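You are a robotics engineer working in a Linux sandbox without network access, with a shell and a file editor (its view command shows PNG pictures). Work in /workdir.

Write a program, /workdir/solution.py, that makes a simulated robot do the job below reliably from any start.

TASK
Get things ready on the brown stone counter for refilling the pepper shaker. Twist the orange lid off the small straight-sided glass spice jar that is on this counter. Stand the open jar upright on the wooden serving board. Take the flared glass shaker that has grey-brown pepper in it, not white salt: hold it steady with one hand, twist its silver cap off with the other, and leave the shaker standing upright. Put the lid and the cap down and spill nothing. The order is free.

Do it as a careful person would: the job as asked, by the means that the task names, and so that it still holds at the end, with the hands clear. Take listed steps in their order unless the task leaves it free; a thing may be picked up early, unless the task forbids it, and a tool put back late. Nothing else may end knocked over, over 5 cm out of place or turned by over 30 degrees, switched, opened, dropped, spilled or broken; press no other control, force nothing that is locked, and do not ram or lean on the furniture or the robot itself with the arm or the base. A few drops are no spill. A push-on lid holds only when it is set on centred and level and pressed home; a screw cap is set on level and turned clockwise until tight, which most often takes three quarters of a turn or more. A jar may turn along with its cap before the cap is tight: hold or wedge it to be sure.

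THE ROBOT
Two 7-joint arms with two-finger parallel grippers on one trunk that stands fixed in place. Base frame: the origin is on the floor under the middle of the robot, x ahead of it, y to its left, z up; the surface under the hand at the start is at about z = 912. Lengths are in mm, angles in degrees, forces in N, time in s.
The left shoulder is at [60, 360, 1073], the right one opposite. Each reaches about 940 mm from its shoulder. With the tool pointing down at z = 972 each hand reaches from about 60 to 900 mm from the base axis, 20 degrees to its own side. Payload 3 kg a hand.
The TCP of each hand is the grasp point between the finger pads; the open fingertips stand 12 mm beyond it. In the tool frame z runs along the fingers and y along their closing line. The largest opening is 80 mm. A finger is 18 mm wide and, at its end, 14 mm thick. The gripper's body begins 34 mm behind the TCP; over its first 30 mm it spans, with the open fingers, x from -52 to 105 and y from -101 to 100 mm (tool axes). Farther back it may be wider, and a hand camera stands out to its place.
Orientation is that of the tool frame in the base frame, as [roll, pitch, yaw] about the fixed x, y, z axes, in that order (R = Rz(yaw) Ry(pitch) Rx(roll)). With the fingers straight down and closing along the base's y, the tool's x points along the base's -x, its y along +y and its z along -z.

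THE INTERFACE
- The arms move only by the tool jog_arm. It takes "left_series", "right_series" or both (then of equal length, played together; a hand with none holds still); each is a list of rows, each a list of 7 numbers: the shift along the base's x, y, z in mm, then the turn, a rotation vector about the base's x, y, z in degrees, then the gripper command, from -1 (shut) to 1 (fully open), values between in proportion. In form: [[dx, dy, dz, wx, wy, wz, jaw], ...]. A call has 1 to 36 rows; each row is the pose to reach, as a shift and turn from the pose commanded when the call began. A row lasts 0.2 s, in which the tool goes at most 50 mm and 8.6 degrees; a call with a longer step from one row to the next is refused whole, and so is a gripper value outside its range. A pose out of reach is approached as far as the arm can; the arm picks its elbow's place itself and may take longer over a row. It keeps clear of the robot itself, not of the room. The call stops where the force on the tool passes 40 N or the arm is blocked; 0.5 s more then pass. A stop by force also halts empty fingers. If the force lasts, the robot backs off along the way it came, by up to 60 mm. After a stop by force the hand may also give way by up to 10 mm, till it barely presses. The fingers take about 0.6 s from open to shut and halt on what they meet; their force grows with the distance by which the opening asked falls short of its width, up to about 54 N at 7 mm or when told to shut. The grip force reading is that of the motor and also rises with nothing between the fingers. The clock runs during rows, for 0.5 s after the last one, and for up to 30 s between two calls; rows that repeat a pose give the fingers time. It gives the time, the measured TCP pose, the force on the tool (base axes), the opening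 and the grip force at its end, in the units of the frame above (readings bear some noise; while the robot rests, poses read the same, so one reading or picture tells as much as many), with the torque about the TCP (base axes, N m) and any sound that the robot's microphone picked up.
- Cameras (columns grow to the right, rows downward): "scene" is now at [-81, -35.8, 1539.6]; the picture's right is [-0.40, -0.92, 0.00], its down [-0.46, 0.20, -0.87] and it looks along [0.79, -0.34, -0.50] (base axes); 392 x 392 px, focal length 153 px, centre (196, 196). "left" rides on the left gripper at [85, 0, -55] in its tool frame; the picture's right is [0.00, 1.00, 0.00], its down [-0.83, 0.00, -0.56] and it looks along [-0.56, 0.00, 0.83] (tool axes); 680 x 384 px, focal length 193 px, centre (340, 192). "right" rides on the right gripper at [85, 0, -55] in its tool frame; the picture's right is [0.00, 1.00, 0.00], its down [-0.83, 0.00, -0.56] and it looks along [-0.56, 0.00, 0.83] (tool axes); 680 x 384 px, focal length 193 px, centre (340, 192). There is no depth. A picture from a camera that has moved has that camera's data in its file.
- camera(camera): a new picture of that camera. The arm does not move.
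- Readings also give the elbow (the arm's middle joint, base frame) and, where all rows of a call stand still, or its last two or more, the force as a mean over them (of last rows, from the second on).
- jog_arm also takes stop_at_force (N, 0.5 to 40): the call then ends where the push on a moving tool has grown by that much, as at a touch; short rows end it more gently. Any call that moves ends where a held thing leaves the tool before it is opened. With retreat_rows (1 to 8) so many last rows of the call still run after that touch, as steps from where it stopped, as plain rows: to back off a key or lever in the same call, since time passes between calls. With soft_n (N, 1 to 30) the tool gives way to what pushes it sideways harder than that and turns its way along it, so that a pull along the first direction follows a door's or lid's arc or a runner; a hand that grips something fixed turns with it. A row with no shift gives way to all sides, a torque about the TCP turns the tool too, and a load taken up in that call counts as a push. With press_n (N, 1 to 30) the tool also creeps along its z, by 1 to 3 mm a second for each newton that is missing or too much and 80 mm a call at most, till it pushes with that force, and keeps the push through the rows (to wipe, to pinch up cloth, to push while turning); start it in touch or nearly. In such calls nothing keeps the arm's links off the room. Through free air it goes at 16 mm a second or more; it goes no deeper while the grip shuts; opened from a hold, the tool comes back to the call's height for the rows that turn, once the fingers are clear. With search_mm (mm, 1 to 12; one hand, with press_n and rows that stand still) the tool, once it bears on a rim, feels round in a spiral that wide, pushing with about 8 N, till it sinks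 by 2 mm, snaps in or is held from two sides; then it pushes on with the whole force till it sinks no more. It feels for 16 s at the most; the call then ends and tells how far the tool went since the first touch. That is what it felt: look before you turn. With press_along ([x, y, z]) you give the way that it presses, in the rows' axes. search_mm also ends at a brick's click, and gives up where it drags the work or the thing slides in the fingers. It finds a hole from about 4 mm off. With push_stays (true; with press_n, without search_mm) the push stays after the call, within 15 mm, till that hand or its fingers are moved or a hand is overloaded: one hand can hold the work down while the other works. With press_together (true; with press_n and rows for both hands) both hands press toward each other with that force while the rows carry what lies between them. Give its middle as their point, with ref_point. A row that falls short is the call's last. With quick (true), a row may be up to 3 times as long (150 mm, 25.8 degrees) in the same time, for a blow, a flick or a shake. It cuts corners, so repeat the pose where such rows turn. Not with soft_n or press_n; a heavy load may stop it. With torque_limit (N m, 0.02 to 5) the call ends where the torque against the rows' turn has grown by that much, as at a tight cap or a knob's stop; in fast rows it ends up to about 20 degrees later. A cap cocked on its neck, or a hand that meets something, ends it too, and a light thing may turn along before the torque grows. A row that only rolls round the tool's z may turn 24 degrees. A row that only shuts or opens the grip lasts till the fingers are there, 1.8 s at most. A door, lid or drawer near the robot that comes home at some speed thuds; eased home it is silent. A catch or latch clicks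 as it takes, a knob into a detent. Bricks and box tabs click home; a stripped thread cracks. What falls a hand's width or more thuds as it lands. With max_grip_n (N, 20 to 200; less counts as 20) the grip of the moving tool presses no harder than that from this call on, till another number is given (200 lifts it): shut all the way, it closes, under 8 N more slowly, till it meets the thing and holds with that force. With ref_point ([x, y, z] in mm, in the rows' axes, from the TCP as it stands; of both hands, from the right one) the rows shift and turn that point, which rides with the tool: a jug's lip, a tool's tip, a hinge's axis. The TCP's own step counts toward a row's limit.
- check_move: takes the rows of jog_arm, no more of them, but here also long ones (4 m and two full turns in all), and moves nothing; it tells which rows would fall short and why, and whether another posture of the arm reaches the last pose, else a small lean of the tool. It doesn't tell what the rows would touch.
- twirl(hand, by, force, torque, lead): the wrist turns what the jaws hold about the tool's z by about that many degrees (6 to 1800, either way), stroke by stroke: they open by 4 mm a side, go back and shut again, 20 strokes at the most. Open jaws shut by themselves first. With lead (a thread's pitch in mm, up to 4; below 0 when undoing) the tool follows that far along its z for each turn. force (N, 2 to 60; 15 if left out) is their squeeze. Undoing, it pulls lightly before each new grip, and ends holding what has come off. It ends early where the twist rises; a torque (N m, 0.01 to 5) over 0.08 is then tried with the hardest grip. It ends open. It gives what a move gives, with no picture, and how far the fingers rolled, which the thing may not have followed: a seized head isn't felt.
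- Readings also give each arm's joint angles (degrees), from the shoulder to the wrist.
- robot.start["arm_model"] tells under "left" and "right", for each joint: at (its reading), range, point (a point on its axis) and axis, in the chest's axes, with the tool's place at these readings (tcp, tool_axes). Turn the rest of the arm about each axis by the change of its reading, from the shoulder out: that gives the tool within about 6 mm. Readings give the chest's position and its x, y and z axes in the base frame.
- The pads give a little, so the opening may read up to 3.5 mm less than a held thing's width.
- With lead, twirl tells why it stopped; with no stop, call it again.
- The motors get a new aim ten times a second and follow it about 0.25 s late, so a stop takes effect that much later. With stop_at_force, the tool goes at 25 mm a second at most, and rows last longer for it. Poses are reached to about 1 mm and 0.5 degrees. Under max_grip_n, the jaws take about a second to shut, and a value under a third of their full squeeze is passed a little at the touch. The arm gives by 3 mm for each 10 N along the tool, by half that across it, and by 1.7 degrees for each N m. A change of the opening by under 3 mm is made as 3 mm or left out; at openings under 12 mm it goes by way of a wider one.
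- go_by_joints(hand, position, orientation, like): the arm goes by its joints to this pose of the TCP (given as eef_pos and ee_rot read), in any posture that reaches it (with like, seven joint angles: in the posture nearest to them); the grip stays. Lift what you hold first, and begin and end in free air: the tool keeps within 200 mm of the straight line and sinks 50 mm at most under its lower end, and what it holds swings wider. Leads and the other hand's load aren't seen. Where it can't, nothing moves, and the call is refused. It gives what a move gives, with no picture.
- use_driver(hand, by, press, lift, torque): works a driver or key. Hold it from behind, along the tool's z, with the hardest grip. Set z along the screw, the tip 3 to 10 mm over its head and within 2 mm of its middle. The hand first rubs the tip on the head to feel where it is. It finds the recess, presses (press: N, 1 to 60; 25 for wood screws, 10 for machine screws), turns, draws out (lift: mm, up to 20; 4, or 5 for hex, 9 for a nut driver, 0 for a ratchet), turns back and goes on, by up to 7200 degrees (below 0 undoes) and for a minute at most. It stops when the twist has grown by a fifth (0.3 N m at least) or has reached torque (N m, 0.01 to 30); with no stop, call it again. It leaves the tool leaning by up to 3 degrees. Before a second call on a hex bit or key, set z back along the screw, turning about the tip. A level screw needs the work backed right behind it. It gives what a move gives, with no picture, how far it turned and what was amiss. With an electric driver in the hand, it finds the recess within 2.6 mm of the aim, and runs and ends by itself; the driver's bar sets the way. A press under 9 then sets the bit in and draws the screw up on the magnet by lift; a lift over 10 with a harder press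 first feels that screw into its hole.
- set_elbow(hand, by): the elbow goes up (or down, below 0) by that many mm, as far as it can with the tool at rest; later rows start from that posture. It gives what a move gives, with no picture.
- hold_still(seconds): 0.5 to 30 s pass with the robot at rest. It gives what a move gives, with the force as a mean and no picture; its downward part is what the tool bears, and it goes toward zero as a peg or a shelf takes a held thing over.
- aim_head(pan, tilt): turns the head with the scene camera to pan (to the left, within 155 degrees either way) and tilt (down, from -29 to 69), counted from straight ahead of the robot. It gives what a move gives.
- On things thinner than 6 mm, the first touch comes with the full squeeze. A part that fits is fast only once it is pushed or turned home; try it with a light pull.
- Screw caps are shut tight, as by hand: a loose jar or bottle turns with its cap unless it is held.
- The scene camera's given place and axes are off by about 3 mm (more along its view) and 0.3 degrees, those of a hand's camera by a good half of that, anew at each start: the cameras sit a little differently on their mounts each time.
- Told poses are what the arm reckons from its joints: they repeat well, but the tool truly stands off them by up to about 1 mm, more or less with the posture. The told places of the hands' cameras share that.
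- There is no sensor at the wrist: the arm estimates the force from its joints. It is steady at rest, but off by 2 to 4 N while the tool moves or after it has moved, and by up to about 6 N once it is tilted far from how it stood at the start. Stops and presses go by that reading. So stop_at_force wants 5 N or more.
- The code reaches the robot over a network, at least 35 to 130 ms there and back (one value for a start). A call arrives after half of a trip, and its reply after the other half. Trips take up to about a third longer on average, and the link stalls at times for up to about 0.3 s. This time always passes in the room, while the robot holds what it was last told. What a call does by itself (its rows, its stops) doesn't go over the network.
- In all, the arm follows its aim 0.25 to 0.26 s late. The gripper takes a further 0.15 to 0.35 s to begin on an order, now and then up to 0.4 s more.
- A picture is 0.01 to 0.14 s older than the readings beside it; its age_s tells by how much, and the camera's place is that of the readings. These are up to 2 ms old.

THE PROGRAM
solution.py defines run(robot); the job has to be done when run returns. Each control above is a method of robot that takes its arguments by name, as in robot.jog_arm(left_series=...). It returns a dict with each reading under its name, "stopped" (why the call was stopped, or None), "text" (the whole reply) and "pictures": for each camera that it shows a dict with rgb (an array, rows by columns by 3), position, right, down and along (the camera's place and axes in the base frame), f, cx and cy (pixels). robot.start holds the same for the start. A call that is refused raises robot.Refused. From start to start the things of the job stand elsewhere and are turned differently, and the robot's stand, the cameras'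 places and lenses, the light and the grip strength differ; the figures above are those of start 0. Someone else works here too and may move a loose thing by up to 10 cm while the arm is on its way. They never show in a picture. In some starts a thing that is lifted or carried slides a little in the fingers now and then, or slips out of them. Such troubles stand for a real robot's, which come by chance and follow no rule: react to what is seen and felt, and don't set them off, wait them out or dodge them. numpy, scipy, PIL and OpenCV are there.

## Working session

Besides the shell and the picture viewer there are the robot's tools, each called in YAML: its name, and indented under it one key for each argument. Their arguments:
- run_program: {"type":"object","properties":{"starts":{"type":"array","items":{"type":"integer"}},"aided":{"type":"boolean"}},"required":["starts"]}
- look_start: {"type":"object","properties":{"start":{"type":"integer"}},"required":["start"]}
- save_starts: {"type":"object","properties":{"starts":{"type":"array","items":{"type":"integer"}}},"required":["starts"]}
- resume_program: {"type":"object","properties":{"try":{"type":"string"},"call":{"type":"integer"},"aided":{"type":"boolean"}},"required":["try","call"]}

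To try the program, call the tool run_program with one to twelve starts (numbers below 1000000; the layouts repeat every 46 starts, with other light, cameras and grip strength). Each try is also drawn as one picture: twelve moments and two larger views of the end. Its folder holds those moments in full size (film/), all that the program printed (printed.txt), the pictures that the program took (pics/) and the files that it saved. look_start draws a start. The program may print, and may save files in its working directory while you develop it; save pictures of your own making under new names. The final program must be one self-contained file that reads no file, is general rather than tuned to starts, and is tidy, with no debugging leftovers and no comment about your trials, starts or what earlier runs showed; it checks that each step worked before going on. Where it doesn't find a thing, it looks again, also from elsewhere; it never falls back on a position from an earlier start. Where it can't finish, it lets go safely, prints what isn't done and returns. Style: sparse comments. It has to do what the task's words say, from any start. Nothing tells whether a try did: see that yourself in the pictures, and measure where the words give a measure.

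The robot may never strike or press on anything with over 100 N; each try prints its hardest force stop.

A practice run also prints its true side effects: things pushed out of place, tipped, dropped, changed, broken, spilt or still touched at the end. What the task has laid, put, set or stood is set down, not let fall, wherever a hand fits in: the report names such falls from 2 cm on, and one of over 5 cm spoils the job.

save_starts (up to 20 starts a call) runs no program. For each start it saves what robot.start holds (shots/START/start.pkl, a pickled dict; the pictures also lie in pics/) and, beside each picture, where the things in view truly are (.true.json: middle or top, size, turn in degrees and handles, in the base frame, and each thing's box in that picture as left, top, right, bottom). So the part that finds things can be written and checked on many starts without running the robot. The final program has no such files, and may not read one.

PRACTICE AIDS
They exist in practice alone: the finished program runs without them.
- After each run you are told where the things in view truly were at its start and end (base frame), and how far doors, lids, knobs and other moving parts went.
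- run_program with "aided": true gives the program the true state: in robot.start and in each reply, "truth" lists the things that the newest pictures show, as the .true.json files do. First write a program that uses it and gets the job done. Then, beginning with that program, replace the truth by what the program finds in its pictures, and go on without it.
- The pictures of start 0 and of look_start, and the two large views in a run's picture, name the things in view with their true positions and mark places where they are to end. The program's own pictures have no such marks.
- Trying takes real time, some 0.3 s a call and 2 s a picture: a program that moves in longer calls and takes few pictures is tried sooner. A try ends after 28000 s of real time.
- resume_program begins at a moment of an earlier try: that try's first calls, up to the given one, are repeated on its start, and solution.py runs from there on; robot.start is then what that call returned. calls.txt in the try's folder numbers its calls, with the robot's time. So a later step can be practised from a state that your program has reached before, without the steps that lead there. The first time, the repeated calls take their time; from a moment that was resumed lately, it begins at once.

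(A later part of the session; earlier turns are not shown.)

```bash
cd /workdir; ls; ls dev; wc -l dev/p1.py dev/p2.py dev/p3.py dev/p4.py
```

```text
dev
pics
runs
shots
solution.py
start0
A
B1
base.py
c1.py
c2.py
c3.py
common.py
crop.py
e_edge.py
e_ready.py
e_slip.py
e_slip2.py
h1.py
kin.py
lay.py
laymap.py
lg.sh
m1.png
m2.png
m3.png
mont.py
mouths.py
mp.py
names.py
o1.png
o1.py
p1.py
p2.py
p3.py
p4.py
p5.py
s1.py
s2.py
scan.py
scan2.py
scan3.py
scan4.py
scan5.py
scenes.py
slides.py
slips.py
surveys.py
sv.py
synth.py
t1.py
tb.py
tbd.py
tbd2.py
tbd3.py
tcol.py
tcol2.py
tcol3.py
tm.py
tm0.py
tm2.py
tmem.py
to.py
to2.py
to3.py
tp.py
tp2.py
tp3.py
tpsum.py
tq.py
tv.py
tv2.py
tv3.py
tv4.py
tv5.py
v1.py
vm.py
  379 dev/p1.py
  268 dev/p2.py
  498 dev/p3.py
   62 dev/p4.py
 1207 total
```

```bash
cd /workdir; cat dev/p3.py
```

```text
# The job

WAITING = pose_at((240, -190, COUNTER + 33), 56)
WAITING_ELBOW = 1320.0
HOLDING_JOINTS = [-10, -40, 75, 130, -135, 25, -185]
STROKE = (-50, 110)
MATCH = {"orange": 0.3, "holes": 0.46, "mouth": 0.2}


def backed(holds, by=48):
    """The left hand's poses drawn back along its fingers."""
    return holds - by * np.concatenate([(turning(holds) @ POINTING_RIGHT)[..., 2], 0 * holds[..., 3:]], -1)


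class Job:
    def __init__(self, robot):
        self.robot = robot
        self.readings = dict(robot.start)
        self.left = Hand(robot, "left", POINTING_RIGHT, self.readings)
        self.right = Hand(robot, "right", POINTING_DOWN, self.readings)
        self.mount = mount_error(View.of(robot.start["pictures"]["right"]), self.right.pose[:3], self.right.axes)
        self.scene = self.heights = self.space = self.corner = self.bare = self.load = None
        self.places, self.homes, self.holds, self.failed_holds = {}, {}, {}, []
        self.opened, self.laid, self.sighted = set(), set(), set()
        self.surveys = 0

    # Knowing where things are

    def look(self):
        return View.of(self.robot.camera(camera="right")["pictures"]["right"], self.right.axes @ self.mount)

    def sweep(self, x, ys, z, tilt=0.0):
        views = []
        for y in ys:
            self.right.go(pose_at((x, y, z), 0, tilt))
            views.append(self.look())
        return views

    def survey(self):
        """Map the counter, from a little elsewhere each time."""
        def mapped():
            heights = height_map(sweeps)
            front, wing = (WAITING[0] + 62, -400) if self.corner is None else self.corner + [-10, 20]
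            heights[(GRID[..., 0] < front) & (GRID[..., 1] > wing)] = 0
            return heights

        shift = 17.0 * (self.surveys % 3)
        self.surveys += 1
        if self.space is not None:
            self.travel(pose_at((380 + shift, -40 - shift, SURVEY_HEIGHT)))
        sweeps = [self.sweep(380 + shift, np.arange(-40, -680, -48) - shift, SURVEY_HEIGHT)]
        edge, wing = inner_corner(mapped()) if self.corner is None else self.corner
        ys = np.arange(wing + 10, -30, 48) + shift / 2
        self.right.go(pose_at((400, ys[0], SURVEY_HEIGHT)))
        sweeps.append(self.sweep(edge + 200 - shift, ys, SURVEY_HEIGHT))
        sweeps.append(self.sweep(edge + 180 + shift, ys[-2::-1], SURVEY_HEIGHT + 10, -25))
        self.take_in(Scene(sum(sweeps, []), mapped()))

    def take_in(self, scene):
        self.scene, self.heights, self.sighted = scene, scene.heights.copy(), set()
        for vessel in (JAR, SHAKER):
            for thing in (vessel.open, vessel.cover) if vessel in self.opened else (vessel.shut,):
                top = scene.find(thing) if thing is vessel.shut else self.track(thing)
                if top is not None:
                    self.sighted.add(thing)
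                    self.places[thing] = top
                    self.homes.setdefault(vessel, top)
                if thing is not vessel.shut:
                    self.mark(self.places[thing] + 5 * UP, thing.radius + 3)
        if self.corner is None:
            self.corner = inner_corner(scene.heights)
        self.update_space()
        if self.bare is None:
            self.bare = np.maximum(*self.space.free.values()) > 0
        for home in self.homes.values():
            self.bare |= length(GRID - home[:2]) < 55

    def track(self, thing):
        """The top of a cover or an open vessel, or None: the nearest likely thing where nothing else stood."""
        last = self.places[thing]
        rivals = [top for other, top in self.places.items()
                  if other is not thing and (thing in COVERS or other not in COVERS)]
        tops = [top for top in self.scene.candidates(thing, last)
                if length(top - last) < (350 if self.bare[cell_of(top[:2])] else 15)
                and all(length(top[:2] - rival[:2]) > 25 for rival in rivals)]
        return min(tops, key=lambda top: length(top - last), default=None)

    def search(self, thing):
        for _ in range(2):
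            self.survey()
            if thing in self.sighted:
                return
        raise Trouble(f"the {thing.name} isn't to be found")

    def seen(self, thing, guess):
        """Where the thing's top is in new pictures, or None. Clear glass takes several."""
        views, here = [self.look()], self.right.pose
        if thing.top == "mouth":
            for turn in (-35, 35):
                pose = here + [0, 0, 0, turn, 0]
                if self.space.room(between(here, pose, 8), 80).min() > 15:
                    self.right.go(pose, rest=1)
                    views.append(self.look())
            self.right.go(here)
        top, score = locate(views, thing, guess, self.scene.colour, 14)
        return top if score > MATCH[thing.top] else None

    def mark(self, top, radius, heights=None):
        heights = self.heights if heights is None else heights
        near = length(GRID - top[:2]) <= radius
        heights[near] = np.maximum(heights[near], top[2])

    def without(self, thing, top):
        heights = self.heights.copy()
        heights[(length(GRID - top[:2]) < thing.radius + 21) & (heights < top[2] + 18)] = COUNTER
        return np.where(self.scene.plank & (heights == COUNTER), BOARD, heights)

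    def erase(self, thing, top):
        self.heights = self.without(thing, top)
        self.scene.wood |= self.scene.plank & (length(GRID - top[:2]) < thing.radius + 12)
        self.update_space()

    def note(self, thing, top):
        self.places[thing] = top
        self.mark(top + 5 * UP, thing.radius + 3)
        self.update_space()

    def update_space(self):
        heights = self.heights.copy()
        if self.left.opening == 0:
            balls = np.vstack([hand_balls(56), (-88, 0, -207, 60)])
            for centre, radius in zip(placed(balls, self.left.pose, POINTING_RIGHT), balls[:, 3]):
                self.mark(centre + radius * UP, radius, heights)
        self.space = Space(heights, self.scene, self.corner)

    # Choosing

    def column(self, poses, opening):
        """The room for the hand from these poses up to where it hovers."""
        return self.space.room(np.linspace(poses, at_level(poses, HOVER_HEIGHT), 4), opening).min(0)

    def choose_grasp(self, thing, top, tilts, opening=80):
        point = top - (thing.height - thing.grip) * UP
        poses = np.array([pose_at(point, yaw, tilt) for yaw in range(-90, 151, 10) for tilt in tilts])
        room = self.column(poses, opening)
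        cost = 3 * np.maximum(MARGIN - room, 0) + 0.8 * abs(poses[:, 4]) + 0.03 * abs(poses[:, 3] - azimuth(point))
        if room[cost.argmin()] < 2:
            raise Trouble(f"there is no room for the hand at the {thing.name}")
        return poses[cost.argmin()]

    def choose_hold(self, vessel, top):
        """The left hand's pose at the front edge for holding the vessel, and how awkward it is."""
        space = Space(self.without(vessel.shut, top), self.scene, self.corner)
        (edge, wing), radius = self.corner, vessel.shut.radius
        ys = np.arange(wing + STOVE - 160, max(wing + 160, -335), -10)
        y, straighter, shallower = (a.ravel() for a in np.meshgrid(ys, (0, 7), (0, 6, 12, 18)))
        slant = 22 - 0.08 * (y + 130) - straighter
        # The left camera hangs in front of the slab, which bounds how far in the fingers get.
        depth = 80 * np.cos(np.radians(slant)) - 14 * np.sin(np.radians(slant)) - 17 - shallower
        holds = np.stack(np.broadcast_arrays(edge + depth, y, WAITING[2], 90 - slant, 0), -1)
        balls = hand_balls(80)
        approach = np.concatenate([np.linspace(holds, backed(holds), 3), np.linspace(backed(holds), WAITING, 8)])
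        twists = np.array([at_level(holds, COUNTER + vessel.shut.height - 2.5) * [1, 1, 1, 0, 0]] * 9)
        twists[..., 3] = azimuth(holds) + np.linspace(*STROKE, 9)[:, None]
        rooms = np.array([(space.at(placed(balls, approach, POINTING_RIGHT)) - balls[:, 3]).min((0, 2)),
                          space.room(twists, 56).min(0),
                          space.at(at_height(holds, COUNTER + 12)) - radius,
                          depth - radius])
        cost = (0.5 * (np.maximum(14 - rooms, 0) ** 2).sum(0) + 0.5 * shallower + 2.5 * straighter
                + 0.1 * length(holds[:, :2] - top[:2]) + 0.15 * abs(y + 210))
        cost += sum(40 * (span(holds, failed) < 30) for failed in self.failed_holds)
        cost += 1000 * ((rooms.min(0) < 0) | (depth < radius + 3))
        return holds[cost.argmin()], cost.min()

    def choose_station(self, thing, hold, roadmap):
        goals = np.array([pose_at(at_height(hold, COUNTER + thing.grip), yaw, roadmap.axes[4][0])
                          for yaw in roadmap.axes[3]])
        return goals[(4 * np.maximum(MARGIN - self.column(goals, 80), 0) + 0.05 * roadmap.cost(goals)).argmin()]

    def choose_spot(self, thing, tilts, roadmap=None):
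        """The right hand's pose for putting a cover or an open vessel down for good."""
        level, margin = (BOARD, 45) if thing is JAR.open else (COUNTER, 60)
        free, spots, here = self.space.free[level].ravel(), GRID.reshape(-1, 2), self.right.pose[:2]
        cost = 0.3 * np.maximum(margin - free, 0) ** 2 + 0.1 * length(spots - here)
        if level == COUNTER:
            x, y = (spots - self.corner).T
            cost += np.minimum(120 - x, 200 - abs(y - 270)).clip(0)
        if thing in COVERS:
            ends = [self.homes.get(SHAKER), self.places.get(JAR.shut), GRID[self.scene.plank].mean(0)]
            detours = [length(spots - here) + length(spots - end[:2]) - length(here - end[:2])
                       for end in ends if end is not None]
            cost += np.maximum(130 - np.min(detours, 0), 0)
        if thing is SHAKER.open:
            away = length(spots - self.homes[SHAKER][:2])
            cost += 0.3 * away + 10 * np.maximum(away - 200, 0)
        order = [k for k in cost.argsort() if free[k] > thing.radius + 4][:2400]
        if not order:
            raise Trouble(f"there is no free place for the {thing.name}")
        order = order[::1 + len(order) // 600]
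        poses = np.array([[(*spot, level + thing.grip, yaw, tilt) for yaw in range(-60, 136, 15) for tilt in tilts]
                          for spot in spots[order]])
        room = self.column(poses, 80)
        cost = cost[order, None] + 4 * np.maximum(MARGIN - room, 0) + 0.4 * abs(poses[..., 4]) + 1000 * (room < 4)
        if roadmap is not None:
            cost = cost + 0.05 * roadmap.cost(poses)
        if (room < 4).all():
            raise Trouble(f"there is no room for the hand to set the {thing.name} down")
        return poses[np.unravel_index(cost.argmin(), cost.shape)]

    def plan(self, thing, start, hold=None):
        """The way of a thing from the hand's pose `start` to the holding place, or else to its own."""
        roadmap = Roadmap(self.space, start, start[4], thing.width, thing)
        if hold is None:
            return roadmap.way(self.choose_spot(thing, roadmap.axes[4], roadmap))
        return roadmap.way(self.choose_station(thing, hold, roadmap))

    # Doing

    def get_ready(self):
        right = self.right
        right.grip(80)
        right.go(at_level(right.pose, max(right.pose[2], SURVEY_HEIGHT)), pose_at((400, -480, SURVEY_HEIGHT)))
        self.readings.update(self.robot.go_by_joints(
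            hand="left", position=[280, -180, 1160], orientation=[0, 90, -42], like=HOLDING_JOINTS))
        self.left.settle()
        self.park_left()

    def park_left(self, *via):
        """The raised elbow keeps the left arm off the trunk."""
        self.left.go(*via, WAITING, step=20)
        self.left.raise_elbow(WAITING_ELBOW - self.left.read("elbow")[2])

    def travel(self, goal):
        """Take the empty right hand to a pose at or above the hovering height."""
        right = self.right
        way = [at_level(right.pose, max(right.pose[2], HOVER_HEIGHT)), goal]
        if self.space.room(between(*way, 40), 80).min() < 20:
            way = Roadmap(self.space, way[0], goal[4], 80).way(goal)
        right.go(*way, rest=1)

    def take(self, thing, grasp):
        """Come down on a thing and grip it; true if it is as wide as it should be."""
        right, opening = self.right, self.right.opening
        if right.creep(grasp):
            right.grip(0)
            if right.holds(thing.width) or thing in COVERS and right.loaded():
                self.load = thing
                return True
            right.grip(opening)
        right.go(at_level(right.pose, HOVER_HEIGHT), step=15)
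        return False

    def pick(self, thing):
        """Grip a thing that stands free; false if it isn't where it was seen."""
        right, top = self.right, self.places[thing]
        self.erase(thing, top)
        grasp = self.choose_grasp(thing, top, (0,) if thing in COVERS else range(-30, 31, 10))
        self.travel(at_level(grasp, HOVER_HEIGHT))
        for height in (min(top[2] + 46, HOVER_HEIGHT), top[2] + 26):
            right.go(at_level(grasp, right.pose[2]), at_level(grasp, height), rest=1)
            found = self.seen(thing, top)
            if found is None and thing in SHUT:
                return False
            top = top if found is None else found
            grasp[:2] = top[:2]
        right.go(at_level(grasp, top[2] + 18))
        return self.take(thing, grasp)

    def carry(self, way):
        """Take the load along the way; where it slips or is held up, only to the nearest free place."""
        def borne(pose):
            return max(free[cell_of(pose[:2])] for free in self.space.free.values()) > self.load.radius

        right, width = self.right, self.right.read("width")
        stages = [stage for a, b in zip([right.pose, *way], way)
                  for stage in np.linspace(a, b, 2 + int(span(a, b) // 90))[1:]]
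        if not all(right.loaded() and right.creep(stage, 5, 12) and right.holds(width, 2) for stage in stages):
            if right.loaded() and not borne(right.pose):
                refuge = min(filter(borne, stages), key=lambda stage: span(stage, right.pose), default=way[-1])
                right.creep(raised(right.pose, 15))
                right.creep(at_level(refuge, right.pose[2]), 5, 12)

    def set_down(self):
        """Lower the load till it is borne, let go and rise; tells where its top should be."""
        right, thing, level = self.right, self.load, self.scene.level(self.right.pose)
        if right.loaded():
            right.creep(at_level(right.pose, COUNTER + thing.grip - 6), 1, 6)
            if right.pose[2] < COUNTER + thing.grip + 10:
                level = COUNTER
            right.grip(min(thing.width + 20, 80))
        self.load = None
        self.places[thing] = top = at_height(right.pose, level + thing.height)
        right.go(at_level(right.pose, max(top[2] + 28, right.pose[2] + 20)), step=10, rest=1)
        right.grip(80)
        return top

    def deliver(self, way):
        """Carry the load along the way and set it down; true if it got to the end. Open vessels await the survey."""
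        thing = self.load
        self.carry(way)
        kept = self.right.loaded()
        top = self.set_down()
        if not kept or length(top[:2] - way[-1, :2]) > 8:
            return False
        if thing.top != "mouth":
            top = self.seen(thing, top)
            if top is None or thing in SHUT and length(top[:2] - way[-1, :2]) > 8:
                return False
        self.note(thing, top)
        return True

    def shift(self, thing, hold=None):
        """Bring a thing to the holding place or its own, and take it up again if it slips or was moved."""
        for _ in range(5):
            if (self.load or self.pick(thing)) and self.deliver(self.plan(thing, self.right.pose, hold)):
                return
            self.search(thing)
        raise Trouble(f"the {thing.name} didn't get to its place")

    def measure(self, thing, top):
        """The top of a shut vessel at the holding place, from two sides; None if no cover shows there."""
        origins, sights = [], []
        if length(self.right.pose[:2] - top[:2]) > 15 or self.right.pose[4]:
            self.travel(pose_at(at_height(top, HOVER_HEIGHT), azimuth(top) + 40))
        for twist in (40, STROKE[0]):
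            self.right.go(pose_at(top + 30 * UP, azimuth(top) + twist), rest=1)
            view = self.look()
            point, score = locate([view], thing, top, self.scene.colour, 14)
            if score < MATCH[thing.top]:
                return None
            origins.append(view.position)
            sights.append(point - view.position)
        return crossing(origins, sights)

    def steady(self, vessel, hold):
        """Grip the standing vessel with the left hand."""
        left, top = self.left, self.measure(vessel.shut, self.places[vessel.shut])
        if top is None:
            raise Trouble(f"the {vessel.shut.name} isn't where it was put")
        hold = pose_at(at_height(top, hold[2]), hold[3])
        left.go(backed(hold), step=25)
        if not left.creep(hold):
            raise Trouble("the left hand met something")
        left.grip(0)
        if not left.holds(vessel.barrel):
            raise Trouble(f"the left hand didn't get the {vessel.shut.name}")
        self.update_space()

    def fetch(self, vessel):
        """Get the vessel into the left hand. Once held, it isn't moved again: its cover may be loose."""
        top, hold = self.places[vessel.shut], self.holds.get(vessel)
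        if hold is None or length(hold[:2] - top[:2]) > 15:
            hold, cost = self.choose_hold(vessel, top)
            if cost > 1000:
                raise Trouble(f"there is no room to hold the {vessel.shut.name}")
            self.shift(vessel.shut, hold)
        try:
            self.steady(vessel, hold)
        except Trouble:
            self.failed_holds.append(hold)
            raise
        self.holds[vessel] = hold

    def unscrew(self, vessel, top):
        """Twist the cover till it lifts off; tells its way to a free place."""
        left, right, cover = self.left, self.right, vessel.cover
        first, last = (pose_at(top - (cover.height - cover.grip) * UP, azimuth(top) + twist) for twist in STROKE)
        way = self.plan(cover, last)
        for stroke in range(8):
            rise = min(1.3 * stroke, 3)
            right.grip(cover.width + 16)
            right.go(raised(first, rise))
            right.grip(0)
            if not right.holds(cover.width):
                raise Trouble(f"the {cover.name} wasn't gripped")
            end = raised(last, rise + 1.3)
            right.go(end, rest=1)
            if not left.holds(vessel.barrel):
                raise Trouble(f"the {vessel.shut.name} left the holding hand")
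            if stroke:
                before = right.read("eef_pos")[2]
                right.go(raised(end, 5), rest=2)
                if right.read("eef_pos")[2] - before > 4 and right.creep(way[0], 4, 12):
                    return way
                right.go(end)
        raise Trouble(f"the {cover.name} doesn't come off")

    def uncover(self, vessel):
        """Take the cover off and lay it down, again if it drops back on; tells where the mouth is."""
        top = self.measure(vessel.shut, self.places.pop(vessel.shut))
        if top is None:
            raise Trouble(f"the {vessel.shut.name} isn't in the holding hand")
        mouth = at_height(top, COUNTER + vessel.open.height)
        self.erase(vessel.shut, top)
        self.note(vessel.open, mouth)
        for _ in range(3):
            way = self.unscrew(vessel, top)
            self.opened.add(vessel)
            self.load, self.places[vessel.cover] = vessel.cover, top
            if self.deliver(way):
                self.laid.add(vessel.cover)
                return mouth
            top = self.measure(vessel.shut, top)
            if top is None:
                self.survey()
                return mouth
            self.opened.remove(vessel)
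        raise Trouble(f"the {vessel.cover.name} stays on")

    def take_over(self, thing, top):
        """Grip the open vessel with the right hand before the left lets go."""
        opening = thing.width + 14
        tilt = self.choose_spot(thing, (0, -10, -20))[4] if thing is JAR.open else 0
        self.erase(thing, top)
        grasp = self.choose_grasp(thing, top, (tilt,), opening)
        self.travel(at_level(grasp, HOVER_HEIGHT))
        self.right.grip(opening)
        if not self.take(thing, grasp):
            raise Trouble(f"the {thing.name} wasn't gripped")
        self.withdraw_left()

    def withdraw_left(self):
        left = self.left
        if span(left.pose, WAITING) > 10:
            left.grip(80)
            self.park_left(backed(left.pose))
            self.update_space()

    def let_go(self):
        right = self.right
        if self.load:
            self.set_down()
        elif right.opening == 0:
            right.grip(min(right.read("width") + 16, 80))
        right.go(at_level(right.pose, max(right.pose[2], HOVER_HEIGHT)), step=15)
        right.grip(80)
        self.withdraw_left()

    def in_place(self, vessel):
        if vessel.open not in self.sighted:
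            return False
        spot = self.places[vessel.open][:2]
        if vessel is JAR:
            return inset(self.scene.plank)[cell_of(spot)] > 12
        return length(spot - self.homes[vessel][:2]) < 230

    def pending(self):
        """The things that still have to be moved, by the latest survey."""
        things = [v.open if v in self.opened else v.shut for v in (JAR, SHAKER) if not self.in_place(v)]
        return things + [v.cover for v in self.opened if v.cover not in self.laid]

    def effort(self, thing):
        if thing not in self.sighted:
            return 3000
        if thing in SHUT:
            return 50 + self.choose_hold(SHUT[thing], self.places[thing])[1]
        return 20 * (thing in COVERS)

    def attend(self, thing):
        if thing not in self.sighted:
            raise Trouble(f"the {thing.name} isn't to be found")
        if thing in SHUT:
            vessel, thing = SHUT[thing], SHUT[thing].open
            self.fetch(vessel)
            self.take_over(thing, self.uncover(vessel))
        self.shift(thing)
        self.laid.add(thing)


def run(robot):
    job = Job(robot)
    pending, setbacks = SHUT, Counter()
    try:
        job.get_ready()
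        for _ in range(12):
            thing = None
            try:
                job.survey()
                pending = job.pending()
                hopeful = [t for t in pending if setbacks[t] < 3]
                if not hopeful:
                    break
                thing = min(hopeful, key=lambda t: job.effort(t) + 200 * setbacks[t])
                job.attend(thing)
            except (Trouble, robot.Refused) as trouble:
                print("Setback:", trouble)
                setbacks[thing] += 1
                job.let_go()
                if setbacks[None] == 3:
                    break
    except (Trouble, robot.Refused) as trouble:
        print("Stopped:", trouble)
    for thing in pending:
        print(f"Not done: the {thing.name}", "isn't open" if thing in SHUT else "isn't known to be in its place")
    if not pending:
        print("Done: both are open, and the jar stands on the board.")
```

```bash
cd /workdir; cat dev/p2.py
```

```text
# Planning. A pose is x, y, z, yaw, tilt; the last two count from the hand's usual orientation.

POINTING_DOWN = np.diag([-1.0, 1.0, -1.0])
POINTING_RIGHT = np.array([[0.0, 1.0, 0.0], [0.0, 0.0, -1.0], [-1.0, 0.0, 0.0]])
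RIGHT_SHOULDER = np.array([60.0, -360.0, 1073.0])
CABINET_BOTTOM = COUNTER + 475
STOVE = 485.0
MARGIN = 28.0
HOVER_HEIGHT = COUNTER + 148
SURVEY_HEIGHT = COUNTER + 318
HAND_LEVELS = np.array([HOVER_HEIGHT, COUNTER + 175, COUNTER + 240, SURVEY_HEIGHT])
FOOT_LEVELS = COUNTER + np.array([7.0, 32.0, 66.0, 112.0])


def pose_at(point, yaw=0.0, tilt=0.0):
    return np.array([*point, yaw, tilt], float)


def at_level(poses, z):
    return poses + (z - poses[..., 2])[..., None] * [0, 0, 1, 0, 0]


def raised(poses, by):
    return at_level(poses, poses[..., 2] + by)


def between(a, b, count):
    return a[..., None, :] + (b - a)[..., None, :] * (np.arange(count)[:, None] + 0.5) / count


def span(a, b):
    return length((b - a) * [1, 1, 1, 1.5, 3])


def azimuth(points):
    return np.degrees(np.arctan2(points[..., 1] - RIGHT_SHOULDER[1], points[..., 0] - RIGHT_SHOULDER[0]))


def turning(poses):
    (cy, ct), (sy, st) = (np.moveaxis(f(np.radians(poses[..., 3:])), -1, 0) for f in (np.cos, np.sin))
    return np.stack([cy * ct, -sy, cy * st, sy * ct, cy, sy * st, -st, 0 * st, ct], -1).reshape(st.shape + (3, 3))


def hand_balls(opening):
    """The gripper, its camera and the wrist as balls (x, y, z, radius) in tool axes."""
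    balls = [(0, y, z, 23) for y in range(-84, 85, 28) for z in (-55, -92)]
    balls += [(-38, 0, -64, 21), (95, 0, -66, 23), (60, 0, -84, 12), (0, -70, -138, 27)]
    balls += [(0, 0, z, 46) for z in (-150, -200, -250)]
    balls += [(0, side * (opening / 2 + out), z, r)
              for side in (-1, 1) for out, z, r in ((7, 3, 10), (10, -12, 11), (15, -27, 14))]
    return np.array(balls, float)


def placed(balls, poses, usual):
    return poses[..., None, :3] + balls[:, :3] @ np.swapaxes(turning(poses) @ usual, -1, -2)


def forearm(poses):
    """Middles of 52 mm balls along the right forearm, with the elbow up."""
    along = -turning(poses)[..., 2]
    flange = poses[..., :3] - 207 * along
    back = at_height(RIGHT_SHOULDER - flange, 0.0)
    back /= length(back)[..., None] + 1e-9
    offset = back - along * (back * along).sum(-1, keepdims=True)
    wrist = flange + 88 * offset / (length(offset)[..., None] + 1e-9)
    far = length(RIGHT_SHOULDER - wrist)[..., None]
    bend = np.arccos(((393 ** 2 + far ** 2 - 327 ** 2) / (2 * 393 * far)).clip(-1, 1))
    slope = np.arcsin((RIGHT_SHOULDER - wrist)[..., 2:] / far) + 0.8 * bend
    rising, side = back * np.cos(slope) + UP * np.sin(slope), np.cross(back, UP)
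    return np.stack([wrist + up * rising + out * side for up in (0, 70, 140) for out in (0, 70)], -2)


def reserve(poses, wrists):
    """How far the right arm stays inside its reach and its joints' ranges, scaled like a gap."""
    twist = poses[..., 3] - azimuth(poses)
    near, far = length(poses[..., :2] - RIGHT_SHOULDER[:2]), length(wrists - RIGHT_SHOULDER)
    return 2 * np.min([twist + 98, 152 - twist, near - 228, 698 - far], 0)


def distance_to(mask):
    return cv2.distanceTransform(np.uint8(~mask), cv2.DIST_L2, 0)


class Space:
    """Distances to whatever stands on the counter or hangs above it."""

    def __init__(self, heights, scene, corner):
        x, y = np.moveaxis(GRID - corner, -1, 0)
        cabinets = (x > 348) | (x - y > 392) | (y < -335) | (np.hypot(x - 305, y + 55) < 48)
        flat = np.array([distance_to((heights > max(z, COUNTER + 16)) | (cabinets & (z >= CABINET_BOTTOM)))
                         for z in COUNTER + CELL * np.arange(SHAPE[2])]).clip(0, 20) ** 2
        squares = flat.copy()
        for k in range(1, 18):
            np.minimum(squares[k:], flat[:-k] + k * k, out=squares[k:])
            np.minimum(squares[:-k], flat[k:] + k * k, out=squares[:-k])
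        self.distance = np.moveaxis(CELL * np.sqrt(squares), 0, -1)

        ground = np.where(heights > COUNTER + 16, heights, COUNTER)
        ground[scene.plank] = np.maximum(ground[scene.plank], BOARD)
        ground[(distance_to(scene.plank) < 4) & (ground > COUNTER) & (ground < BOARD + 14)] = BOARD
        doubtful = inset(scene.plank) > 12
        ground[doubtful] = np.maximum(ground[doubtful], BOARD + 28)
        bare = scene.wood & (heights < BOARD + 28)
        ground[bare] = BOARD
        ground[((x < 0) & (y > 0)) | (y > STOVE)] = np.inf
        self.free = {COUNTER: inset((ground == COUNTER) & (heights > 0)), BOARD: inset(bare)}
        self.passage = np.dstack([inset(ground <= foot - 6) for foot in FOOT_LEVELS])
        self.landing = np.where(inset(scene.plank) > 15, BOARD, COUNTER)

    def at(self, points):
        return self.distance[cell_of(points)]

    def gaps(self, poses, opening, load=None):
        """Free room round each part of the right arm and its load."""
        balls, arm = hand_balls(opening), forearm(poses)
        gaps = [self.at(placed(balls, poses, POINTING_DOWN)) - balls[:, 3], self.at(arm) - 52,
                np.minimum(reserve(poses, arm[..., 0, :]), MARGIN)[..., None]]
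        if load is not None:
            level = np.maximum(np.searchsorted(FOOT_LEVELS, poses[..., 2] - load.grip + 0.5) - 1, 0)
            gaps += 3 * [self.passage[(*cell_of(poses[..., :2]), level)][..., None] - load.radius + 10]
        return np.concatenate(gaps, -1)

    def room(self, poses, opening, load=None):
        return self.gaps(poses, opening, load).min(-1)

    def toll(self, poses, opening, load=None):
        """The cost of a millimetre of way: it rises near things, and with how far a load could fall."""
        gaps = self.gaps(poses, opening, load)
        tight = np.maximum(MARGIN - gaps, 0)
        toll = 1 + (tight * tight * tight).sum(-1) / 300 + 2000 * (gaps.min(-1) < 4)
        if load is None:
            return toll
        fall = poses[..., 2] - load.grip - self.landing[cell_of(poses[..., :2])]
        return toll + (fall / (35 if load in COVERS else 14)) ** 2


class Roadmap:
    """The cheapest ways from a pose through a lattice of poses. A load stays upright."""

    def __init__(self, space, start, tilt, opening, load=None):
        self.space, self.hand = space, (opening, load)
        levels, step = (HAND_LEVELS, 20.0) if load is None else (FOOT_LEVELS + load.grip, 12.0)
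        self.axes = [np.arange(270, 900, step), np.arange(-790, 0, step), levels,
                     np.arange(-90.0, 151, 15), np.unique(np.round([start[4], tilt], -1))]
        self.start = self.lifted(start)
        poses = np.stack(np.meshgrid(*self.axes, indexing="ij"), -1)
        tolls = np.array([space.toll(part, *self.hand) for part in poses]).ravel()
        index = np.arange(tolls.size, dtype=np.int32).reshape(poses.shape[:-1])
        pairs = [(index[:-1, :-1], index[1:, 1:]), (index[:-1, 1:], index[1:, :-1])]
        pairs += [(np.delete(index, -1, axis), np.delete(index, 0, axis)) for axis in range(5)]
        self.poses = poses.reshape(-1, 5)
        prices = [span(self.poses[a], self.poses[b]) * (tolls[a] + tolls[b]) / 2 for a, b in pairs]
        a, b, prices = (np.concatenate(parts, None) for parts in (*zip(*pairs), prices))
        self.costs, self.before = csgraph.dijkstra(csr_matrix((prices, (a, b)), (tolls.size,) * 2), directed=False,
                                                   indices=self.node(self.start), return_predecessors=True)

    def lifted(self, poses):
        """A load travels on the next level above where it stands."""
        if self.hand[1] is None:
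            return poses
        return at_level(poses, self.axes[2][np.searchsorted(self.axes[2][:-1], poses[..., 2] + 1)])

    def node(self, poses):
        nearest = [abs(poses[..., k, None] - axis).argmin(-1) for k, axis in enumerate(self.axes)]
        return np.ravel_multi_index(nearest, [len(axis) for axis in self.axes])

    def cost(self, goals):
        return self.costs[self.node(self.lifted(goals))]

    def price(self, a, b):
        return span(a, b) * self.space.toll(between(a, b, 40), *self.hand).mean(-1)

    def way(self, goal):
        """The corners of the way to the goal, from the start on."""
        path = [self.lifted(goal)]
        node = self.node(path[0])
        while node >= 0:
            path.append(self.poses[node])
            node = self.before[node]
        path = np.array([self.start, *path[::-1]])
        totals = np.append(0, self.price(path[:-1], path[1:]).cumsum())
        kept = [0]
        while kept[-1] < len(path) - 1:
            k = kept[-1]
            worthwhile = self.price(path[k], path[k + 1:]) <= 1.02 * (totals[k + 1:] - totals[k]) + 1
            kept.append(k + 1 + np.flatnonzero(worthwhile).max())
        path = path[kept]
        least = min(3, self.space.room(path[[0, -1]], *self.hand).min() - 4)
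        if self.space.room(between(path[:-1], path[1:], 60), *self.hand).min() < least:
            raise Trouble("there is no clear way for the hand")
        return path


# Moving

class Hand:
    def __init__(self, robot, side, usual, readings):
        self.robot, self.side, self.usual, self.readings = robot, side, usual, readings
        self.opening = 80.0
        self.settle()

    def read(self, name):
        return np.array(self.readings[f"{self.side}_{name}"], float)

    def measured_axes(self):
        return Rotation.from_euler("xyz", self.read("ee_rot"), degrees=True).as_matrix()

    def settle(self):
        """Take the measured pose as the commanded one."""
        self.axes = self.measured_axes()
        turn = self.axes @ self.usual.T
        yaw, tilt = np.degrees(np.arctan2([-turn[0, 1], -turn[2, 0]], [turn[1, 1], turn[2, 2]]))
        self.pose = pose_at(self.read("eef_pos"), (yaw + 150) % 360 - 150, tilt)

    def play(self, poses, **options):
        """Run through poses, one a row; false if the hand was stopped or fell short."""
        while len(poses):
            count = min(36, 1 + int((abs(poses[1:, 3] - self.pose[3]) < 165).cumprod().sum()))
            part, poses = poses[:count], poses[count:]
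            axes = turning(part) @ self.usual
            turns = Rotation.from_matrix(axes @ self.axes.T).as_rotvec(degrees=True)
            rows = np.c_[part[:, :3] - self.pose[:3], turns, np.full(count, self.opening / 40 - 1)]
            self.readings.update(self.robot.jog_arm(**{f"{self.side}_series": rows.tolist()}, **options))
            self.pose, self.axes = part[-1].copy(), axes[-1]
            short = (length(self.read("eef_pos") - self.pose[:3]) > 9
                     or Rotation.from_matrix(self.measured_axes() @ self.axes.T).magnitude() > 0.1)
            if self.readings["stopped"] or short:
                self.settle()
                return False
            if self.side == "right" and self.elbow_swing() > 105:
                self.raise_elbow(300)
        return True

    def elbow_swing(self):
        """How far the right elbow stands out to the side, where the planner doesn't expect it."""
        hand, elbow = (self.read(name) - RIGHT_SHOULDER for name in ("eef_pos", "elbow"))
        return abs(np.cross(hand, elbow)[2]) / length(hand[:2])

    def raise_elbow(self, by):
        self.readings.update(self.robot.set_elbow(hand=self.side, by=by))

    def go(self, *goals, step=40.0, rest=0):
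        """Ease from goal to goal, by at most `step` mm a row."""
        rows, here = [], self.pose
        for goal in goals:
            count = int(np.ceil(1.5 * max(length(goal[:3] - here[:3]) / step, length(goal[3:] - here[3:]) / 7.5, 0.1)))
            t = np.arange(1, count + 1)[:, None] / count
            rows += list(here + (goal - here) * t * t * (3 - 2 * t))
            here = goal
        if not self.play(np.array(rows + rest * [here])):
            raise Trouble(f"the {self.side} hand was held up")

    def creep(self, goal, step=5.0, force=10.0):
        """Go slowly until something is touched; true if nothing was."""
        count = max(1, int(np.ceil(span(self.pose, goal) / step)))
        return self.play(np.linspace(self.pose, goal, count + 1)[1:], stop_at_force=force)

    def grip(self, opening):
        self.opening = opening
        self.play(np.array([self.pose] * 3))

    def loaded(self):
        return self.opening == 0 and self.read("width") > 10

    def holds(self, width, slack=3.0):
        return self.opening == 0 and abs(self.read("width") - width) < slack
```

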